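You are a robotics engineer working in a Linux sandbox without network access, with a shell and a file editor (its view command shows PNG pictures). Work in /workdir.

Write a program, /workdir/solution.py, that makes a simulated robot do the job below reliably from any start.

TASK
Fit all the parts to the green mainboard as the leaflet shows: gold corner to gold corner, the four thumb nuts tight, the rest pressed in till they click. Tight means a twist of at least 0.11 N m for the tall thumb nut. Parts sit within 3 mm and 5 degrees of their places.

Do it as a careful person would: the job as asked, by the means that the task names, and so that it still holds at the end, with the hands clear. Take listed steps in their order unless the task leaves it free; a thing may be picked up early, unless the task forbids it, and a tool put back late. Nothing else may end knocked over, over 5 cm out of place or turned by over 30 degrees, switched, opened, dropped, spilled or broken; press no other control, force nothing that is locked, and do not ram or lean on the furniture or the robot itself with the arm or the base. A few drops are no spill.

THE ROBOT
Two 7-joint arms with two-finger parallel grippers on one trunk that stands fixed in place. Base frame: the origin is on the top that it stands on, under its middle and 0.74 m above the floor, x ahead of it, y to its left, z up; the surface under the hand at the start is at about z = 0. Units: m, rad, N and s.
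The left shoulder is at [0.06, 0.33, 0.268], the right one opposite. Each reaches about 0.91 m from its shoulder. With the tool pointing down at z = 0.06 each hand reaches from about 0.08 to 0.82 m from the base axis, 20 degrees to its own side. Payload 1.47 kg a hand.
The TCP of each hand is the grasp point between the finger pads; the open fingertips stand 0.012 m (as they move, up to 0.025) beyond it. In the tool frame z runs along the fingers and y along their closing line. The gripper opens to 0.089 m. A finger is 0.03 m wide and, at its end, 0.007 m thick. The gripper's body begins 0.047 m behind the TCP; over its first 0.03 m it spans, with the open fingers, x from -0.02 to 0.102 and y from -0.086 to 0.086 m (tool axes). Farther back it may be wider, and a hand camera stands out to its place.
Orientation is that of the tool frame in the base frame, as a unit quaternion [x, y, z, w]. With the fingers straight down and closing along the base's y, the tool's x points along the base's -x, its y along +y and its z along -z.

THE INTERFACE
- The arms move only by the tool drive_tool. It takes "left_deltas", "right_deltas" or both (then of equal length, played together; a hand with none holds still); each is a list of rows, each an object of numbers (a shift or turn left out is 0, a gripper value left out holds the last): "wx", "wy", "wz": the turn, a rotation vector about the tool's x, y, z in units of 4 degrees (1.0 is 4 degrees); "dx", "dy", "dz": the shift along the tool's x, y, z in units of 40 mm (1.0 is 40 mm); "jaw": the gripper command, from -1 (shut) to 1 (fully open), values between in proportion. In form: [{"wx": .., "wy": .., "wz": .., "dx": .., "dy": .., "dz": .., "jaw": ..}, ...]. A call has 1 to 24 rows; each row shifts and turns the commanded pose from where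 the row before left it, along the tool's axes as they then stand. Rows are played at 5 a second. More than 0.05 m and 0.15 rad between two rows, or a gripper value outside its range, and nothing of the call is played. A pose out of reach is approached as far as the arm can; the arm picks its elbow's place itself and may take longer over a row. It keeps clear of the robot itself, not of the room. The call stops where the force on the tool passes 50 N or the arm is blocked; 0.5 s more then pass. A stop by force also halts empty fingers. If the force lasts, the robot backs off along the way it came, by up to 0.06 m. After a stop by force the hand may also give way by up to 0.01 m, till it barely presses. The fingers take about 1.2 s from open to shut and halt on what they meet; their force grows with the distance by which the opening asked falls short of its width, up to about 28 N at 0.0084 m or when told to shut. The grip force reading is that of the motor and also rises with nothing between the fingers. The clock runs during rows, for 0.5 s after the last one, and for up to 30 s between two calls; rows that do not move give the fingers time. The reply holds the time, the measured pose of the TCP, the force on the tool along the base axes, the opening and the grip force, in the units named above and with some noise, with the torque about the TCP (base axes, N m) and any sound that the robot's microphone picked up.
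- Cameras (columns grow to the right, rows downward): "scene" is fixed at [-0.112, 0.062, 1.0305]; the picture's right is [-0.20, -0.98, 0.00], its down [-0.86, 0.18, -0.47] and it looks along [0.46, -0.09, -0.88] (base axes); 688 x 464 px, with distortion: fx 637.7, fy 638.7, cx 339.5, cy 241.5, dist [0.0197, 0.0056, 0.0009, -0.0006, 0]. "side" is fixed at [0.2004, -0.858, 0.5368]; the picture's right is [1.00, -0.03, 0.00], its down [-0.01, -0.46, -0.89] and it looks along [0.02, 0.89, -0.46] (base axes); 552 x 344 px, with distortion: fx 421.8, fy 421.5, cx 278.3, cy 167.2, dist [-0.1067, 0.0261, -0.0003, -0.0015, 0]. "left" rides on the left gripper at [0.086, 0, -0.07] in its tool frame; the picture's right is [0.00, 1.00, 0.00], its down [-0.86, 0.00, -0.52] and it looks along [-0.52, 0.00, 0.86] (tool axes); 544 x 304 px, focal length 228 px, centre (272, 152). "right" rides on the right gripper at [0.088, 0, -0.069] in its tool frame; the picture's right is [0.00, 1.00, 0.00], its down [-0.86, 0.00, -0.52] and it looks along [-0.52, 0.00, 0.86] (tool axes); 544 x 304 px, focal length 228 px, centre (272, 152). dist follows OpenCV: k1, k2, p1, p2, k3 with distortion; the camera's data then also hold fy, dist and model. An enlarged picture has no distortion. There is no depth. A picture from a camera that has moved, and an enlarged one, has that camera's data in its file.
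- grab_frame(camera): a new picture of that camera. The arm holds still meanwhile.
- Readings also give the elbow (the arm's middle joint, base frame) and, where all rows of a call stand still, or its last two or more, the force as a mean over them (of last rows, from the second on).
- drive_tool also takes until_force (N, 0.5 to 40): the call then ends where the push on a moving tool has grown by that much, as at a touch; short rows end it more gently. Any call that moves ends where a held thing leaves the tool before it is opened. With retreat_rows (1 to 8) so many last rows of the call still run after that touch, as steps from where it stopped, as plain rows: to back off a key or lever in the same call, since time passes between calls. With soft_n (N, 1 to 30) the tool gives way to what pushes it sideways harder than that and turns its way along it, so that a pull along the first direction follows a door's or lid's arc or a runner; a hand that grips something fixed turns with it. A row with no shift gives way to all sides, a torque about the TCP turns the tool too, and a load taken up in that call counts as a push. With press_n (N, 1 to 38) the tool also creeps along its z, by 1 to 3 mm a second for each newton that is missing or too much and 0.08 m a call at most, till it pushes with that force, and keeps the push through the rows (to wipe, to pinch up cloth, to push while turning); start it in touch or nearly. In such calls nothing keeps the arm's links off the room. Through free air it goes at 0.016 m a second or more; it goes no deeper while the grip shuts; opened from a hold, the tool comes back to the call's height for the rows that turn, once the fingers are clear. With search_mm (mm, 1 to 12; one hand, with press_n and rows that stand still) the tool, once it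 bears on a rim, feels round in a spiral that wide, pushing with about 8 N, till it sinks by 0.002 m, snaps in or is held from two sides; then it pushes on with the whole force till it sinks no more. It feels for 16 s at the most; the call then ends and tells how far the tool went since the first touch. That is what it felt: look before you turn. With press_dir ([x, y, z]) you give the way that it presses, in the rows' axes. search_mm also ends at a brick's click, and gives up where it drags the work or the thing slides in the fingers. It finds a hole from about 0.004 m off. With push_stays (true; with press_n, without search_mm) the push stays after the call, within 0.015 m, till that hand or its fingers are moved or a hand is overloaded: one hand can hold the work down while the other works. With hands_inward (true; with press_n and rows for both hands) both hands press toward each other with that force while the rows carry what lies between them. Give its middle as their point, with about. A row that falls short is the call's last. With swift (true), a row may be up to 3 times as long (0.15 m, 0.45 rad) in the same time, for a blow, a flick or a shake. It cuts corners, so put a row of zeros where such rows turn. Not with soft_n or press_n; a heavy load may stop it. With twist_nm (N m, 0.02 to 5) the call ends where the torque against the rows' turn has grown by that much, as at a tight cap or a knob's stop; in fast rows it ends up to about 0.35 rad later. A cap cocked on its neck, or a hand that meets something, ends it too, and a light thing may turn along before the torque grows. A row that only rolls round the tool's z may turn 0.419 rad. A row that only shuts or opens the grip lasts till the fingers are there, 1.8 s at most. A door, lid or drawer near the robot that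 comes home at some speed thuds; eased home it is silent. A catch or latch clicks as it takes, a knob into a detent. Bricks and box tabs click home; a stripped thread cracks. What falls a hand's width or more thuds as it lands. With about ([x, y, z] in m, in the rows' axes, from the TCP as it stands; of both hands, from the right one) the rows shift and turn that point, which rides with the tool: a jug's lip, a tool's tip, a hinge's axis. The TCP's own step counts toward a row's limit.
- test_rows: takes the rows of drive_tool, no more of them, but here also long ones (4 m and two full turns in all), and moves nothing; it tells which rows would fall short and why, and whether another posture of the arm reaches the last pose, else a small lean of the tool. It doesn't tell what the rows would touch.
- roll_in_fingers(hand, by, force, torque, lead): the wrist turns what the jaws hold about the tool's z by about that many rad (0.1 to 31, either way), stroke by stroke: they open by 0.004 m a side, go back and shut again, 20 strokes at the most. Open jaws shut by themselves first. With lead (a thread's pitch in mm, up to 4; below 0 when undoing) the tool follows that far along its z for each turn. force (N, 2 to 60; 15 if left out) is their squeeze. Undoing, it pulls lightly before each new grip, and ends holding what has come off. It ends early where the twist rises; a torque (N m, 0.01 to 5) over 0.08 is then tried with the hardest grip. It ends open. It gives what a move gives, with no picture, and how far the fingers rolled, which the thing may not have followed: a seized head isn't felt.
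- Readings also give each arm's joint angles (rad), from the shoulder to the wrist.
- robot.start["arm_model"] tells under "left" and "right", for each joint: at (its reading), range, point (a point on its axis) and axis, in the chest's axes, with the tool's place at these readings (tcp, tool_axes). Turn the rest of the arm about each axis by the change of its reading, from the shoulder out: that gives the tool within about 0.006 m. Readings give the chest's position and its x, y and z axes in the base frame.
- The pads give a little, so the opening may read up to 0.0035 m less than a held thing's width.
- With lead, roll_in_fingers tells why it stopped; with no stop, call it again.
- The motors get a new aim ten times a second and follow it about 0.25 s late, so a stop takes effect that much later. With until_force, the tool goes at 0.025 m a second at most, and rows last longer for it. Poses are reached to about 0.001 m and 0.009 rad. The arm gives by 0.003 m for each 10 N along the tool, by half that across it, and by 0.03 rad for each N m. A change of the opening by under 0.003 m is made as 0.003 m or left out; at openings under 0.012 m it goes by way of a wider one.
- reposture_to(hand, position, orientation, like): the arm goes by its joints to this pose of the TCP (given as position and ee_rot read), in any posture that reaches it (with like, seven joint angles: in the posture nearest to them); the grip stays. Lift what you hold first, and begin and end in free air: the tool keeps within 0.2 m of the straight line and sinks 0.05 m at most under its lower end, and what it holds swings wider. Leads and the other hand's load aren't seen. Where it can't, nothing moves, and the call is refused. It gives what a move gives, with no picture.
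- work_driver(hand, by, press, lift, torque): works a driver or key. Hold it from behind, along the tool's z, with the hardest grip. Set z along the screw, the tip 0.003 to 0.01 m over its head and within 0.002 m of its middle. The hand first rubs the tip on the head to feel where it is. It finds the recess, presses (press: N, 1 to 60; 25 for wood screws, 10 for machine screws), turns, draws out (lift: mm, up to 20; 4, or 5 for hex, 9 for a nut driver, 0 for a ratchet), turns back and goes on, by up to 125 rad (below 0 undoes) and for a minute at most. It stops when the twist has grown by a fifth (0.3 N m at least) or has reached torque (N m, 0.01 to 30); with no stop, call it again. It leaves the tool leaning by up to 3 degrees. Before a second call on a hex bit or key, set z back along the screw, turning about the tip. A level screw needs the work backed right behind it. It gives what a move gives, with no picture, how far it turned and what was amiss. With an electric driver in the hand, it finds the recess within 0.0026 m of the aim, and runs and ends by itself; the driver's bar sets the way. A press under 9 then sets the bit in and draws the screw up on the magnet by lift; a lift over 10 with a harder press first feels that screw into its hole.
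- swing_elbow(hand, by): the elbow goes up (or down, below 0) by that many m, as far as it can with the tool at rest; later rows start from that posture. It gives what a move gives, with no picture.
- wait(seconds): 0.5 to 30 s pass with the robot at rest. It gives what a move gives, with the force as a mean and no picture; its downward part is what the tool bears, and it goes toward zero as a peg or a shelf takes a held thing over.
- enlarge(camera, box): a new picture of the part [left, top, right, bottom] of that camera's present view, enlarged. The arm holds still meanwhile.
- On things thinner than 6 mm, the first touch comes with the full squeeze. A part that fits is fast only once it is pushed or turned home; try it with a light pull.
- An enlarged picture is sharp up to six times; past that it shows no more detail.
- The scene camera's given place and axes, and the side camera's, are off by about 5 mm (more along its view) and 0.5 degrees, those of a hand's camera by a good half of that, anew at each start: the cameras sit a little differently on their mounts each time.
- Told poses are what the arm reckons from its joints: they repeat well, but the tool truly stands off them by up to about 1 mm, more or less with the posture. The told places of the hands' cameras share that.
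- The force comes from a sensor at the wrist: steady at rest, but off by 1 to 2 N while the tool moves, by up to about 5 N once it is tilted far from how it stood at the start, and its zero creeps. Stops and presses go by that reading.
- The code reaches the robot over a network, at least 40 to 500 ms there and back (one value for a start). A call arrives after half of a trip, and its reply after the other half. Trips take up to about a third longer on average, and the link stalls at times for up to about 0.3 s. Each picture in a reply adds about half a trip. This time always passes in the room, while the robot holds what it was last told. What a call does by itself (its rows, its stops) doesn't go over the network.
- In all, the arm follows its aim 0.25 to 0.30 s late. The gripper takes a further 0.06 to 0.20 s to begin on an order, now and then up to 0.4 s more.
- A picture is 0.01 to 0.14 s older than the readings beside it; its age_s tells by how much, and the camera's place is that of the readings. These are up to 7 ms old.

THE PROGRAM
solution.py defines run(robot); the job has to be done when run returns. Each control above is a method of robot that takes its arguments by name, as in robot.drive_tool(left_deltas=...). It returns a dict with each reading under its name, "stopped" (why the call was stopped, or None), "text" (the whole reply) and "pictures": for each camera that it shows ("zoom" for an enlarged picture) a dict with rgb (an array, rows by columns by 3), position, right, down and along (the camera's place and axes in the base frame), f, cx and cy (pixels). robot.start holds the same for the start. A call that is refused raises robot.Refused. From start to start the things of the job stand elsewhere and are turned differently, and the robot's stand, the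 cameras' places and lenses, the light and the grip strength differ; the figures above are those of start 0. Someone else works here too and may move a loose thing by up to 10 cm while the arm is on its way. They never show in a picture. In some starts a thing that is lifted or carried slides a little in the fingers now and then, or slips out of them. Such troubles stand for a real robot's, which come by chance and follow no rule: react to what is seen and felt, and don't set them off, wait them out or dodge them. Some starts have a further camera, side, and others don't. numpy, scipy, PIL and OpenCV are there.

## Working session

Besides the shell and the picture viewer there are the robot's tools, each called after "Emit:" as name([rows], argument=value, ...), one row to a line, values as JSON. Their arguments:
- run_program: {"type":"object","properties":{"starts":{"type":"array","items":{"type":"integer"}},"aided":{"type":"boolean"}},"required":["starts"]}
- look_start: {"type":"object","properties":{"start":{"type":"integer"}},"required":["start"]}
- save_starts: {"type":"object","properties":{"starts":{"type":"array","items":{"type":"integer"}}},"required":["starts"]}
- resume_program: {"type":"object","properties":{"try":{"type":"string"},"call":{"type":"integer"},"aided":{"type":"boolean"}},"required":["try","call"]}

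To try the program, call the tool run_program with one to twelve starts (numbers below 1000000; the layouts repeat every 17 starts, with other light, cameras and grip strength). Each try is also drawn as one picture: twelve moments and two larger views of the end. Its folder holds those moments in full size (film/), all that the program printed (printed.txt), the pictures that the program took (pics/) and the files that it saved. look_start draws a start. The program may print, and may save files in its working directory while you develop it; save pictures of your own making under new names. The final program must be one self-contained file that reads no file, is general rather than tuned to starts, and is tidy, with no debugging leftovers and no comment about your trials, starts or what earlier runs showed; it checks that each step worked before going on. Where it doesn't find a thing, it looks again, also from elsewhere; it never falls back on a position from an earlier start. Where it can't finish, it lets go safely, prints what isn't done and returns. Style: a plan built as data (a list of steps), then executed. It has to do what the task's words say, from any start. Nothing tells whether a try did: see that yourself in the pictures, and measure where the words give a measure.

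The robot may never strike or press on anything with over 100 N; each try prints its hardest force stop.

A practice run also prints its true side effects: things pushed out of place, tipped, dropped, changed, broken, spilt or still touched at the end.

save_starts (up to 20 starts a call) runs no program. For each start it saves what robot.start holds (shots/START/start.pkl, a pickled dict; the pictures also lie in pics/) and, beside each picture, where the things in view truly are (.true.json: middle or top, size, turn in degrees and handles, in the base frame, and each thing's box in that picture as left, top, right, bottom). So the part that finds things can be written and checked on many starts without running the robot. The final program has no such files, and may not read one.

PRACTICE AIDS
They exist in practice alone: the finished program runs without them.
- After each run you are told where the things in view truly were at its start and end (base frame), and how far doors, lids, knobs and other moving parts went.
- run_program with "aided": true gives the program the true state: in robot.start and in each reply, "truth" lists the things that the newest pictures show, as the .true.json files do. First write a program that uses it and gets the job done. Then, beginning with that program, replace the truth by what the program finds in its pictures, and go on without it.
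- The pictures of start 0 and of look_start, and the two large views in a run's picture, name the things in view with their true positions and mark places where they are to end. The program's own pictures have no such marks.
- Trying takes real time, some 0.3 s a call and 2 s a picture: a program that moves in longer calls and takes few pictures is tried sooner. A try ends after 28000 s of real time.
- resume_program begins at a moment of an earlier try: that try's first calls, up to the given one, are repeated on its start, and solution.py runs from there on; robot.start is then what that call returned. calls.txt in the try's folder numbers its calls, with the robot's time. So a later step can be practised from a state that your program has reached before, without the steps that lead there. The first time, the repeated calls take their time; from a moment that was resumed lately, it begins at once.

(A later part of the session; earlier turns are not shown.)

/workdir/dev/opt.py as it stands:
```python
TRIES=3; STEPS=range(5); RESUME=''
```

```bash
cd /workdir && wc -l src/* dev/* && cat go.sh build.py
```

```text
    13 src/00_head.py
   329 src/10_geometry.py
   123 src/20_arm.py
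   283 src/30_vision.py
   224 src/40_models.py
   325 src/50_hands.py
    70 src/60_looking.py
   103 src/62_survey.py
   223 src/64_finding.py
   304 src/70_grasps.py
   182 src/80_handling.py
   189 src/85_fitting.py
    53 src/90_run.py
    46 dev/base0.py
    20 dev/cap1.py
    14 dev/cap2.py
    29 dev/devlog.py
    33 dev/e1.py
    43 dev/e2.py
    37 dev/e3.py
    59 dev/exp.py
    30 dev/exp2.py
    60 dev/kin0.py
    34 dev/main.py
     1 dev/opt.py
  2827 total
#!/bin/bash
# go.sh STEPS [RESUME file] [extra dev files]
cd /workdir; echo "TRIES=${TRIES:-3}; STEPS=$1; RESUME='${2:+/workdir/$2}'" > dev/opt.py; shift; shift; python build.py dev/opt.py dev/main.py "$@"
"""build.py [final] [extra dev files...]"""
import sys,glob,re
args=sys.argv[1:]; final='final' in args
parts=[open(f).read() for f in sorted(glob.glob('/workdir/src/*.py'))]
if final:
    s='\n\n'.join(parts); s=''.join(l for l in s.splitlines(True) if not l.rstrip().endswith('# DEV'))
else:
    s='\n\n'.join(parts[:2]+[open('/workdir/dev/devlog.py').read()]+parts[2:]+[open(f).read() for f in args])
open('/workdir/solution.py','w').write(s); compile(s,'solution.py','exec'); print(len(s.splitlines()),'lines')
```

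```bash
cd /workdir && cat src/00* src/10* src/20*
```

```text
import heapq
import itertools
from contextlib import suppress
from dataclasses import dataclass, replace
from functools import cached_property, lru_cache, partial
from types import SimpleNamespace

import cv2
import numpy as np
from scipy.optimize import least_squares
from scipy.sparse.csgraph import dijkstra
from scipy.spatial import KDTree
from scipy.spatial.transform import Rotation
# ---------------------------------------------------------------------------
# Geometry. Lengths are in mm throughout; poses are 4 x 4 matrices.
# ---------------------------------------------------------------------------

X, Y, Z = np.eye(3)


def pose(R=None, p=(0, 0, 0)):
    T = np.eye(4)
    if R is not None:
        T[:3, :3] = R
    T[:3, 3] = p
    return T


def shift(x=0.0, y=0.0, z=0.0):
    return pose(None, (x, y, z))


def rotation(axis, degrees):
    return Rotation.from_rotvec(np.radians(degrees) * np.asarray(axis, float)).as_matrix()


def turn(axis, degrees):
    return pose(rotation(axis, degrees))


def inverse(T):
    return pose(T[:3, :3].T, -T[:3, :3].T @ T[:3, 3])


def apply(T, points):
    return np.asarray(points, float) @ T[:3, :3].T + T[:3, 3]


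def step_pose(v):
    """The pose of a shift v[:3] and a rotation vector v[3:]."""
    return pose(Rotation.from_rotvec(v[3:6]).as_matrix(), v[:3])


def rotvec(R):
    return Rotation.from_matrix(R).as_rotvec()


def angle_between(A, B):
    return np.degrees(np.linalg.norm(rotvec(A[:3, :3].T @ B[:3, :3])))


def distance(A, B):
    return np.linalg.norm(A[:3, 3] - B[:3, 3])


def dot(a, b):
    return np.einsum("...i,...i", a, b)


def length(v):
    return np.sqrt(dot(v, v))


def unit(v):
    v = np.asarray(v, float)
    return v / (length(v)[..., None] + 1e-12)


def bounds_of(points, margin):
    columns = np.ascontiguousarray(points.reshape(-1, 3).T)
    return columns.min(1) - margin, columns.max(1) + margin


def shuffled(values):
    return np.random.default_rng(0).permutation(values)


def box(x0, x1, y0, y1, z0, z1, colour=""):
    return (x0, x1, y0, y1, z0, z1, colour, False)


def block(x, y, wide, deep, z0, z1, colour=""):
    return box(x - wide / 2, x + wide / 2, y - deep / 2, y + deep / 2, z0, z1, colour)


def rod(x, y, diameter, z0, z1, colour=""):
    return block(x, y, diameter, diameter, z0, z1, colour)[:-1] + (True,)


def frame(x, y, wide, deep, wall, z0, z1, colour):
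    """Four walls round an opening."""
    a, b = (wide - wall) / 2, (deep - wall) / 2
    return ([block(x + s * a, y, wall, deep, z0, z1, colour) for s in (-1, 1)]
            + [block(x, y + s * b, wide, wall, z0, z1, colour) for s in (-1, 1)])


class Shape:
    """A union of boxes and upright rods, with sample points along its edges."""

    def __init__(self, solids, step=2.0):
        self.solids = list(solids)
        bounds = np.array([s[:6] for s in solids], float).reshape(-1, 3, 2)
        self.mid = bounds.mean(2)
        self.half = (bounds[:, :, 1] - bounds[:, :, 0]) / 2
        self.colour = np.array([s[6] for s in solids])
        self.round = np.array([s[7] for s in solids])
        self.low, self.high = bounds[:, :, 0].min(0), bounds[:, :, 1].max(0)
        self.centre, self.extent = (self.low + self.high) / 2, self.high - self.low
        self.radius = length(self.extent) / 2
        self.step = step

    def distances(self, points, which=slice(None)):
        """Signed distance of each point from each solid."""
        x, y, z = (np.abs(points[..., i, None] - self.mid[which, i]) for i in range(3))
        is_round = self.round[which]
        if is_round.any():
            x, y = np.where(is_round, np.sqrt(x * x + y * y), x), np.where(is_round, -1e3, y)
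        x, y, z = (d - half for d, half in zip((x, y, z), self.half[which].T))
        outside = np.sqrt(sum(np.maximum(d, 0) ** 2 for d in (x, y, z)))
        return outside + np.minimum(np.maximum(np.maximum(x, y), z), 0)

    def distance(self, points):
        return self.distances(points).min(-1)

    def hides(self, points, eye):
        """Whether the shape stands between each point and the eye."""
        if not len(points):
            return np.zeros(0, bool)
        middle = points.mean(0)
        sight, towards = eye - middle, self.mid - middle
        aside = towards - np.clip(towards @ sight / (sight @ sight), 0, 1)[:, None] * sight
        k = length(aside) < length(self.half) + length(points - middle).max()
        if not k.any():
            return np.zeros(len(points), bool)
        half, is_round = self.half[k], self.round[k]
        o = points[:, None] - self.mid[k]
        d = (eye - points + 1e-9)[:, None]
        enter, leave = np.zeros(o.shape[:2]), np.ones(o.shape[:2])
        for i in range(3):
            a, b = (-half[:, i] - o[..., i]) / d[..., i], (half[:, i] - o[..., i]) / d[..., i]
            enter, leave = np.maximum(enter, np.minimum(a, b)), np.minimum(leave, np.maximum(a, b))
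        if is_round.any():
            o, d = o[:, is_round, :2], d[..., :2]
            dd, od = dot(d, d), dot(o, d)
            root = np.sqrt(np.maximum(od ** 2 - dd * (dot(o, o) - half[is_round, 0] ** 2), 0))
            enter[:, is_round] = np.maximum(enter[:, is_round], (-od - root) / dd)
            leave[:, is_round] = np.minimum(leave[:, is_round], (-od + root) / dd)
        return (leave > enter).any(1)

    def _along(self, extent):
        n = max(1, int(round(extent / self.step)))
        return (np.arange(n) + 0.5) / n * 2 - 1

    @cached_property
    def edges(self):
        """Points on the edges in random order, with both face normals and a way out.

        Where like edges crowd together, as on fins, they are sampled more thinly.
        """
        rows = []
        for k, half in enumerate(self.half):
            if self.round[k]:
                a = np.pi * self._along(max(2 * np.pi * half[0], 10 * self.step))
                rows += [(k, r + s * Z, r, s * Z) for s in (-1, 1)
                         for r in np.outer(np.cos(a), X) + np.outer(np.sin(a), Y)]
                continue
            for i, (t, m, n) in enumerate(((X, Y, Z), (Y, Z, X), (Z, X, Y))):
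                if 2 * half[i] > 0.45 * self.step:
                    rows += [(k, u * t + a * m + b * n, a * m, b * n) for a in (-1, 1)
                             for b in (-1, 1) for u in self._along(2 * half[i])]
        k, u, m, n = (np.array(column) for column in zip(*rows))
        points = self.mid[k] + self.half[k] * u
        alike = self.colour[k][:, None] == self.colour
        beside = [self.distances(points + 0.12 * s * (m - n)) < 0 for s in (1, -1)]
        buried = self.distance(points + 0.12 * (m + n)) < 0
        filled = [b.any(1) for b in beside]
        seam = ((beside[0] | beside[1]) & alike).any(1) & (filled[0] ^ filled[1]) & ~buried
        keep = np.flatnonzero(~seam & ~(buried & filled[0] & filled[1]))
        lines = np.c_[points, 99 * np.abs(np.cross(m, n)), 99 * (m + n)][keep]
        crowd = KDTree(lines).query_ball_point(lines, 9, return_length=True) * self.step / 18
        keep = shuffled(keep[shuffled(len(keep)) * crowd < 1.3 * len(keep)])
        out = np.where(buried[:, None], np.where(filled[0][:, None], n - m, m - n), m + n)
        return points[keep], np.cross(m, n)[keep], out[keep], m[keep], n[keep]

    def outline(self, eye, most):
        """About that many edge points seen from eye, with their directions and weights."""
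        points, tangent, out, m, n = (column[:2 * most] for column in self.edges)
        sight = unit(eye - points)
        facing = np.minimum(dot(m, sight), dot(n, sight))
        columns = [(points, tangent, out, np.where(facing < 0, 1.0, np.minimum(3 * facing, 0.6)))]
        for j in np.flatnonzero(self.round & (self.half[:, 2] > 0.3)):
            v = (eye - self.mid[j])[:2]
            spread = np.arccos(min(1.0, self.half[j, 0] / (np.hypot(*v) + 1e-9)))
            heights = self._along(2 * self.half[j, 2] * len(points) / len(self.edges[0]))
            a = np.repeat(np.arctan2(v[1], v[0]) + np.array([-spread, spread]), len(heights))
            r = np.stack([np.cos(a), np.sin(a), 0 * a], 1)
            up = np.outer(np.r_[heights, heights], Z)
            columns.append((self.mid[j] + self.half[j] * (r + up), 0 * r + Z, r, np.ones(len(r))))
        points, tangent, out, weight = (np.concatenate(column) for column in zip(*columns))
        seen = ~self.hides(points + 0.06 * out, eye)
        return points[seen], tangent[seen], weight[seen]

    def bulk(self, eye):
        """How large the shape looks from eye, as a weight of about 1."""
        faces = np.prod(self.extent) / self.extent
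        return (faces @ np.abs(unit(eye - self.centre)) / np.linalg.norm(faces)) ** 0.3

    def patches(self, eye, most):
        """Up to that many surface points seen from eye, with their colours and weights."""
        points, colours, normals = (column[:4 * most] for column in self.skin)
        facing = dot(normals, unit(eye - points))
        seen = np.flatnonzero(facing > 0.15)
        seen = seen[~self.hides(points[seen] + 0.05 * normals[seen], eye)][:most]
        return points[seen], colours[seen], facing[seen]

    @cached_property
    def skin(self):
        """Points on the surface with their colours and normals, the rare colours early."""
        rows = []
        for k, (mid, half) in enumerate(zip(self.mid, self.half)):
            ticks = [h * self._along(2 * h) for h in half]
            for i, axis in enumerate((X, Y, Z)):
                for s in (-1, 1):
                    face = ticks[:i] + [[s * half[i]]] + ticks[i + 1:]
                    p = np.stack(np.meshgrid(*face), -1).reshape(-1, 3)
                    normal = np.tile(s * axis, (len(p), 1))
                    if self.round[k]:
                        p[:, :2] = unit(p[:, :2]) * np.abs(p[:, :2]).max(1, keepdims=True)
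                        normal = normal if i == 2 else unit(p * [1, 1, 0])
                    rows.append((mid + p, np.full(len(p), k), normal))
        points, k, normals = (np.concatenate(column) for column in zip(*rows))
        colours = self.colour[k]
        outer = np.flatnonzero((self.nearness(points + 0.03 * normals, 1) > 0) & (colours != ""))
        _, group, counts = np.unique(colours[outer], return_inverse=True, return_counts=True)
        outer = outer[np.argsort(shuffled(len(outer)) * np.sqrt(counts[group]))]
        return points[outer], colours[outer], normals[outer]

    @cached_property
    def wire(self):
        """Points along the edges of all solids, corners included."""
        points = []
        for mid, half, is_round in zip(self.mid, self.half, self.round):
            step = max(3.0, min(half.min() / 2, half.max() / 8, 15))
            ticks = [np.linspace(-h, h, 1 + int(np.ceil(2 * h / step))) for h in half]
            if is_round:
                a = np.linspace(0, 2 * np.pi, 12, endpoint=False)
                points += [mid + np.stack([half[0] * np.cos(a), half[0] * np.sin(a), 0 * a + z], 1)
                           for z in ticks[2]]
                continue
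            for i in range(3):
                lines = [t if j == i else t[[0, -1]] for j, t in enumerate(ticks)]
                points.append(mid + np.stack(np.meshgrid(*lines), -1).reshape(-1, 3))
        return np.unique(np.concatenate(points).round(2), axis=0)

    @cached_property
    def balls(self):
        """Rows of centre and radius: spheres that cover the shape."""
        rows = []
        for mid, half in zip(self.mid, self.half):
            n = np.ceil(half / max(17, half.min()) - 1e-6).astype(int)
            cells = np.meshgrid(*[((np.arange(k) + 0.5) / k * 2 - 1) * h for k, h in zip(n, half)])
            rows += [(*(mid + c), 0.9 * np.linalg.norm(half / n))
                     for c in np.stack(cells, -1).reshape(-1, 3)]
        return np.array(rows)

    def nearness(self, points, enough):
        """Each point's distance from the shape, told only up to enough."""
        result = np.array(np.broadcast_to(enough, points.shape[:-1]), float)
        x, y, z = (np.abs(points[..., i] - self.centre[i]) - self.extent[i] / 2 for i in range(3))
        near = (x < result) & (y < result) & (z < result)
        if near.any():
            p, best = points[near], result[near]
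            low, high = bounds_of(p, best.max())
            which = np.flatnonzero(((self.mid + self.half > low)
                                    & (self.mid - self.half < high)).all(1))
            for chunk in np.array_split(which, 1 + len(which) * len(p) // 100000):
                if len(chunk):
                    best = np.minimum(best, self.distances(p, chunk).min(-1))
            result[near] = best
        return result


def gap(shape, T, things, enough=3.0):
    """The distance of the shape at T from the nearest of the posed shapes, up to enough."""
    for other, P in things:
        M = inverse(P) @ T
        if (length(apply(M, shape.centre) - other.centre) < shape.radius + other.radius + enough
                and other.distance(apply(M, shape.balls[:, :3])).min() < shape.balls[:, 3].max() + 5 + enough):
            enough = min(other.nearness(apply(M, shape.wire), enough).min(),
                         shape.nearness(apply(inverse(M), other.wire), enough).min())
    return enough


def nearness(points, things, enough):
    """Each point's distance from the nearest of the posed shapes, up to enough."""
    result = np.array(np.broadcast_to(enough, points.shape[:-1]), float)
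    low, high = bounds_of(points, np.max(enough))
    for shape, T in things:
        centre = apply(T, shape.centre)
        if length(centre - np.clip(centre, low, high)) < shape.radius:
            result = shape.nearness(apply(inverse(T), points), result)
    return result


def best_first(options):
    """Pursue the options, always the cheapest so far.

    An option yields ever higher bounds on its cost, and at last a result that has a cost.
    So does this.
    """
    heap = [(0.0, n, option) for n, option in enumerate(options)]
    while heap:
        cost, n, option = heapq.heappop(heap)
        if hasattr(option, "cost"):
            yield option
            return
        yield cost
        outcome = next(option, np.inf)
        if hasattr(outcome, "cost"):
            heapq.heappush(heap, (outcome.cost, n, outcome))
        elif outcome < np.inf:
            heapq.heappush(heap, (max(cost, outcome), n, option))


def choose(options, limit=16.0):
    """The cheapest result that the options lead to, or None."""
    for outcome in best_first(options):
        if hasattr(outcome, "cost"):
            return outcome
        if outcome > limit:
            break
    return None
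# ---------------------------------------------------------------------------
# The arms and grippers
# ---------------------------------------------------------------------------

SIDES = ("left", "right")
SHOULDER = {"left": np.array([60.0, 330, 268]), "right": np.array([60.0, -330, 268])}
JOINT_SIGN = {"left": np.array([-1.0, 1, -1, -1, -1, 1, -1]),
              "right": np.array([1.0, 1, 1, -1, 1, 1, 1])}
JOINT_ZERO = np.array([0, 0, 0, np.pi, 0, 0, 0])
JOINT_LOW = np.array([-3.054, -2.024, -3.054, -0.052, -3.054, -1.658, -3.054])
JOINT_HIGH = np.array([3.054, 2.059, 3.054, 3.159, 3.054, 3.106, 3.054])
LINKS = ((0, 0, 0), (0, -1, 0), (0, 1, 293), (52.5, 1, 0), (77.5, 1, 342.5), (0, 1, 0),
         (76, -1, 246.8))
TWISTS = {k: turn(X, 90 * k) for k in (-1, 0, 1)}

# Spheres round the arm: link, centre in that link's frame, radius.
ARM_BALLS = np.array([
    (1, 0, 0, 0, 68), (1, 0, 0, 65, 58), (1, 0, -75, 50, 60), (2, 0, 0, -145, 60),
    (2, 18, 0, -72, 62), (3, 0, 0, 45, 58), (3, 0, 0, -55, 58), (3, 35, -55, -60, 60),
    (3, 70, -120, -40, 58), (3, 77, -170, 0, 50), (4, 0, 0, -112, 56), (4, 0, 0, -56, 66),
    (5, 0, 0, 38, 50), (5, 0, 0, -38, 50), (5, 76, 5, 0, 54), (5, 76, 60, 0, 46)], float)
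UPPER_ARM, FOREARM, WRIST = slice(0, 5), slice(3, None), slice(12, None)

# The robot's standing parts: the post on its swivel, and the two columns.
TRUNK = Shape(
    [rod(0, 0, 98, 0, 40), block(0, 0, 76, 76, 40, 92), box(-120, 69, -26, 26, 90, 118),
     box(-160, 20, -22, 22, 118, 700)]
    + [rod(60, y, diameter, 0, top) for y in (-330, 330)
       for diameter, top in ((128, 14), (106, 190))])

# The hand camera in the tool's frame, as its maker gives it.
LENS = pose(np.array([[0, 1, 0], [-0.8566, 0, -0.516], [-0.516, 0, 0.8566]]).T, (87, 0, -70))
FULL_OPENING = 89.0
PAD_HALF = 16.0


def tip(width):
    """How far the fingertips stand beyond the TCP at this opening."""
    return np.sqrt(55 ** 2 - (width / 2 - 9) ** 2) - 30


@lru_cache(None)
def _fingers(width):
    w, t = width / 2, tip(width)
    finger = [(PAD_HALF, w, w + 7, t - 41, t), (8, w + 7, w + 13.5, t - 56, t - 8),
              (14, w + 6, w + 30, t - 66, t - 43), (14, w + 20, w + 50, t - 82, t - 56)]
    return Shape([box(-x, x, *sorted((s * y0, s * y1)), z0, z1)
                  for x, y0, y1, z0, z1 in finger for s in (-1, 1)])


@lru_cache(None)
def _gripper(width):
    return Shape(_fingers(width).solids + [
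        box(-27, 27, -51, 51, -75, -46), box(-36, 36, -51, 51, -150, -75),
        box(-56, -33, -17, 17, -120, -80), box(75, 108, -15, 15, -98, -65),
        box(35, 85, -7, 7, -128, -92), rod(0, 0, 78, -190, -150)])


def fingers(width):
    """The shape of the two fingers in the tool's frame."""
    return _fingers(round(float(np.clip(width, 0, FULL_OPENING)) * 2) / 2)


def gripper(width):
    """The whole gripper's shape in the tool's frame."""
    return _gripper(round(float(np.clip(width, 0, FULL_OPENING)) * 2) / 2)


def link_poses(side, joints):
    """The frames of the seven links; the last is the tool's."""
    angles = np.asarray(joints) * JOINT_SIGN[side] + JOINT_ZERO
    T, frames = pose(None, SHOULDER[side]), []
    for i, (a, twist, d) in enumerate(LINKS):
        M = np.zeros(angles.shape[:-1] + (4, 4))
        M[..., 0, 0] = M[..., 1, 1] = np.cos(angles[..., i])
        M[..., 1, 0] = np.sin(angles[..., i])
        M[..., 0, 1] = -M[..., 1, 0]
        M[..., 2:, 2:] = [[1, d], [0, 1]]
        T = T @ TWISTS[twist] @ shift(a) @ M
        frames.append(T)
    return np.stack(frames, -3)


def postures(side, T, count=180, margin=0.1):
    """Sets of joint angles that bring the tool to T, sampled over the last joint."""
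    R = T[:3, :3]
    (_, _, upper), (a3, _, _), (a4, _, fore), _, (a6, _, tool) = LINKS[2:]
    c7 = np.linspace(JOINT_LOW[6] + margin, JOINT_HIGH[6] - margin, count)
    s, c = np.sin(c7)[:, None], np.cos(c7)[:, None]
    x6, z6 = c * R[:, 0] - s * R[:, 1], -s * R[:, 0] - c * R[:, 1]
    v = T[:3, 3] - tool * R[:, 2] - a6 * x6 - SHOULDER[side]
    l1, l2 = np.hypot(upper, a3), np.hypot(a4, fore)
    found = []
    with np.errstate(invalid="ignore"):
        c4 = (np.arctan2(a3 * fore + upper * a4, a3 * a4 - upper * fore)
              - np.arccos((dot(v, v) - l1 ** 2 - l2 ** 2) / (2 * l1 * l2)))
        s4, k4 = np.sin(c4)[:, None], np.cos(c4)[:, None]
        across, along = a4 + a3 * k4 + upper * s4, fore + a3 * s4 - upper * k4
        flat = v - dot(v, z6)[:, None] * z6
        share = along / np.linalg.norm(flat, axis=1, keepdims=True)
        for wrist in (1, -1):
            z5 = share * unit(flat) + wrist * np.sqrt(1 - share ** 2) * np.cross(z6, unit(flat))
            x4 = (v - along * z5) / across
            z4 = np.cross(z5, x4)
            x3, z3 = k4 * x4 + s4 * z5, s4 * x4 - k4 * z5
            c5 = np.arctan2(dot(z6, x4), -dot(z6, z4))
            x5 = np.cos(c5)[:, None] * x4 + np.sin(c5)[:, None] * z4
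            c6 = np.arctan2(dot(x6, z5), dot(x6, x5))
            for g in (1, -1):
                found.append(np.stack([
                    np.arctan2(g * z3[:, 1], g * z3[:, 0]), g * np.arccos(z3[:, 2]),
                    np.arctan2(g * np.cross(z3, x3)[:, 2], -g * x3[:, 2]), c4, c5, c6, c7], 1))
        q = (np.vstack(found) - JOINT_ZERO) * JOINT_SIGN[side]
        return q[((q > JOINT_LOW + margin) & (q < JOINT_HIGH - margin)).all(1)]


def strain(joints):
    """How awkward each posture is: near a limit, twisted, stretched or with the wrist straight."""
    room = np.minimum(joints - JOINT_LOW, JOINT_HIGH - joints)
    q = np.moveaxis(joints, -1, 0)
    return (4 * (np.maximum(0.55 - room, 0) ** 2).sum(-1) + 0.25 * q[2] ** 2 + 0.06 * q[4] ** 2
            + 0.02 * q[6] ** 2 + 2.5 * np.clip(0.45 - q[5], 0, 1) + 1.5 * np.maximum(0.9 - q[3], 0)
            + np.maximum(np.abs(q[1]) - 0.7, 0) + np.maximum(np.abs(q[0]) - 1.9, 0))
```

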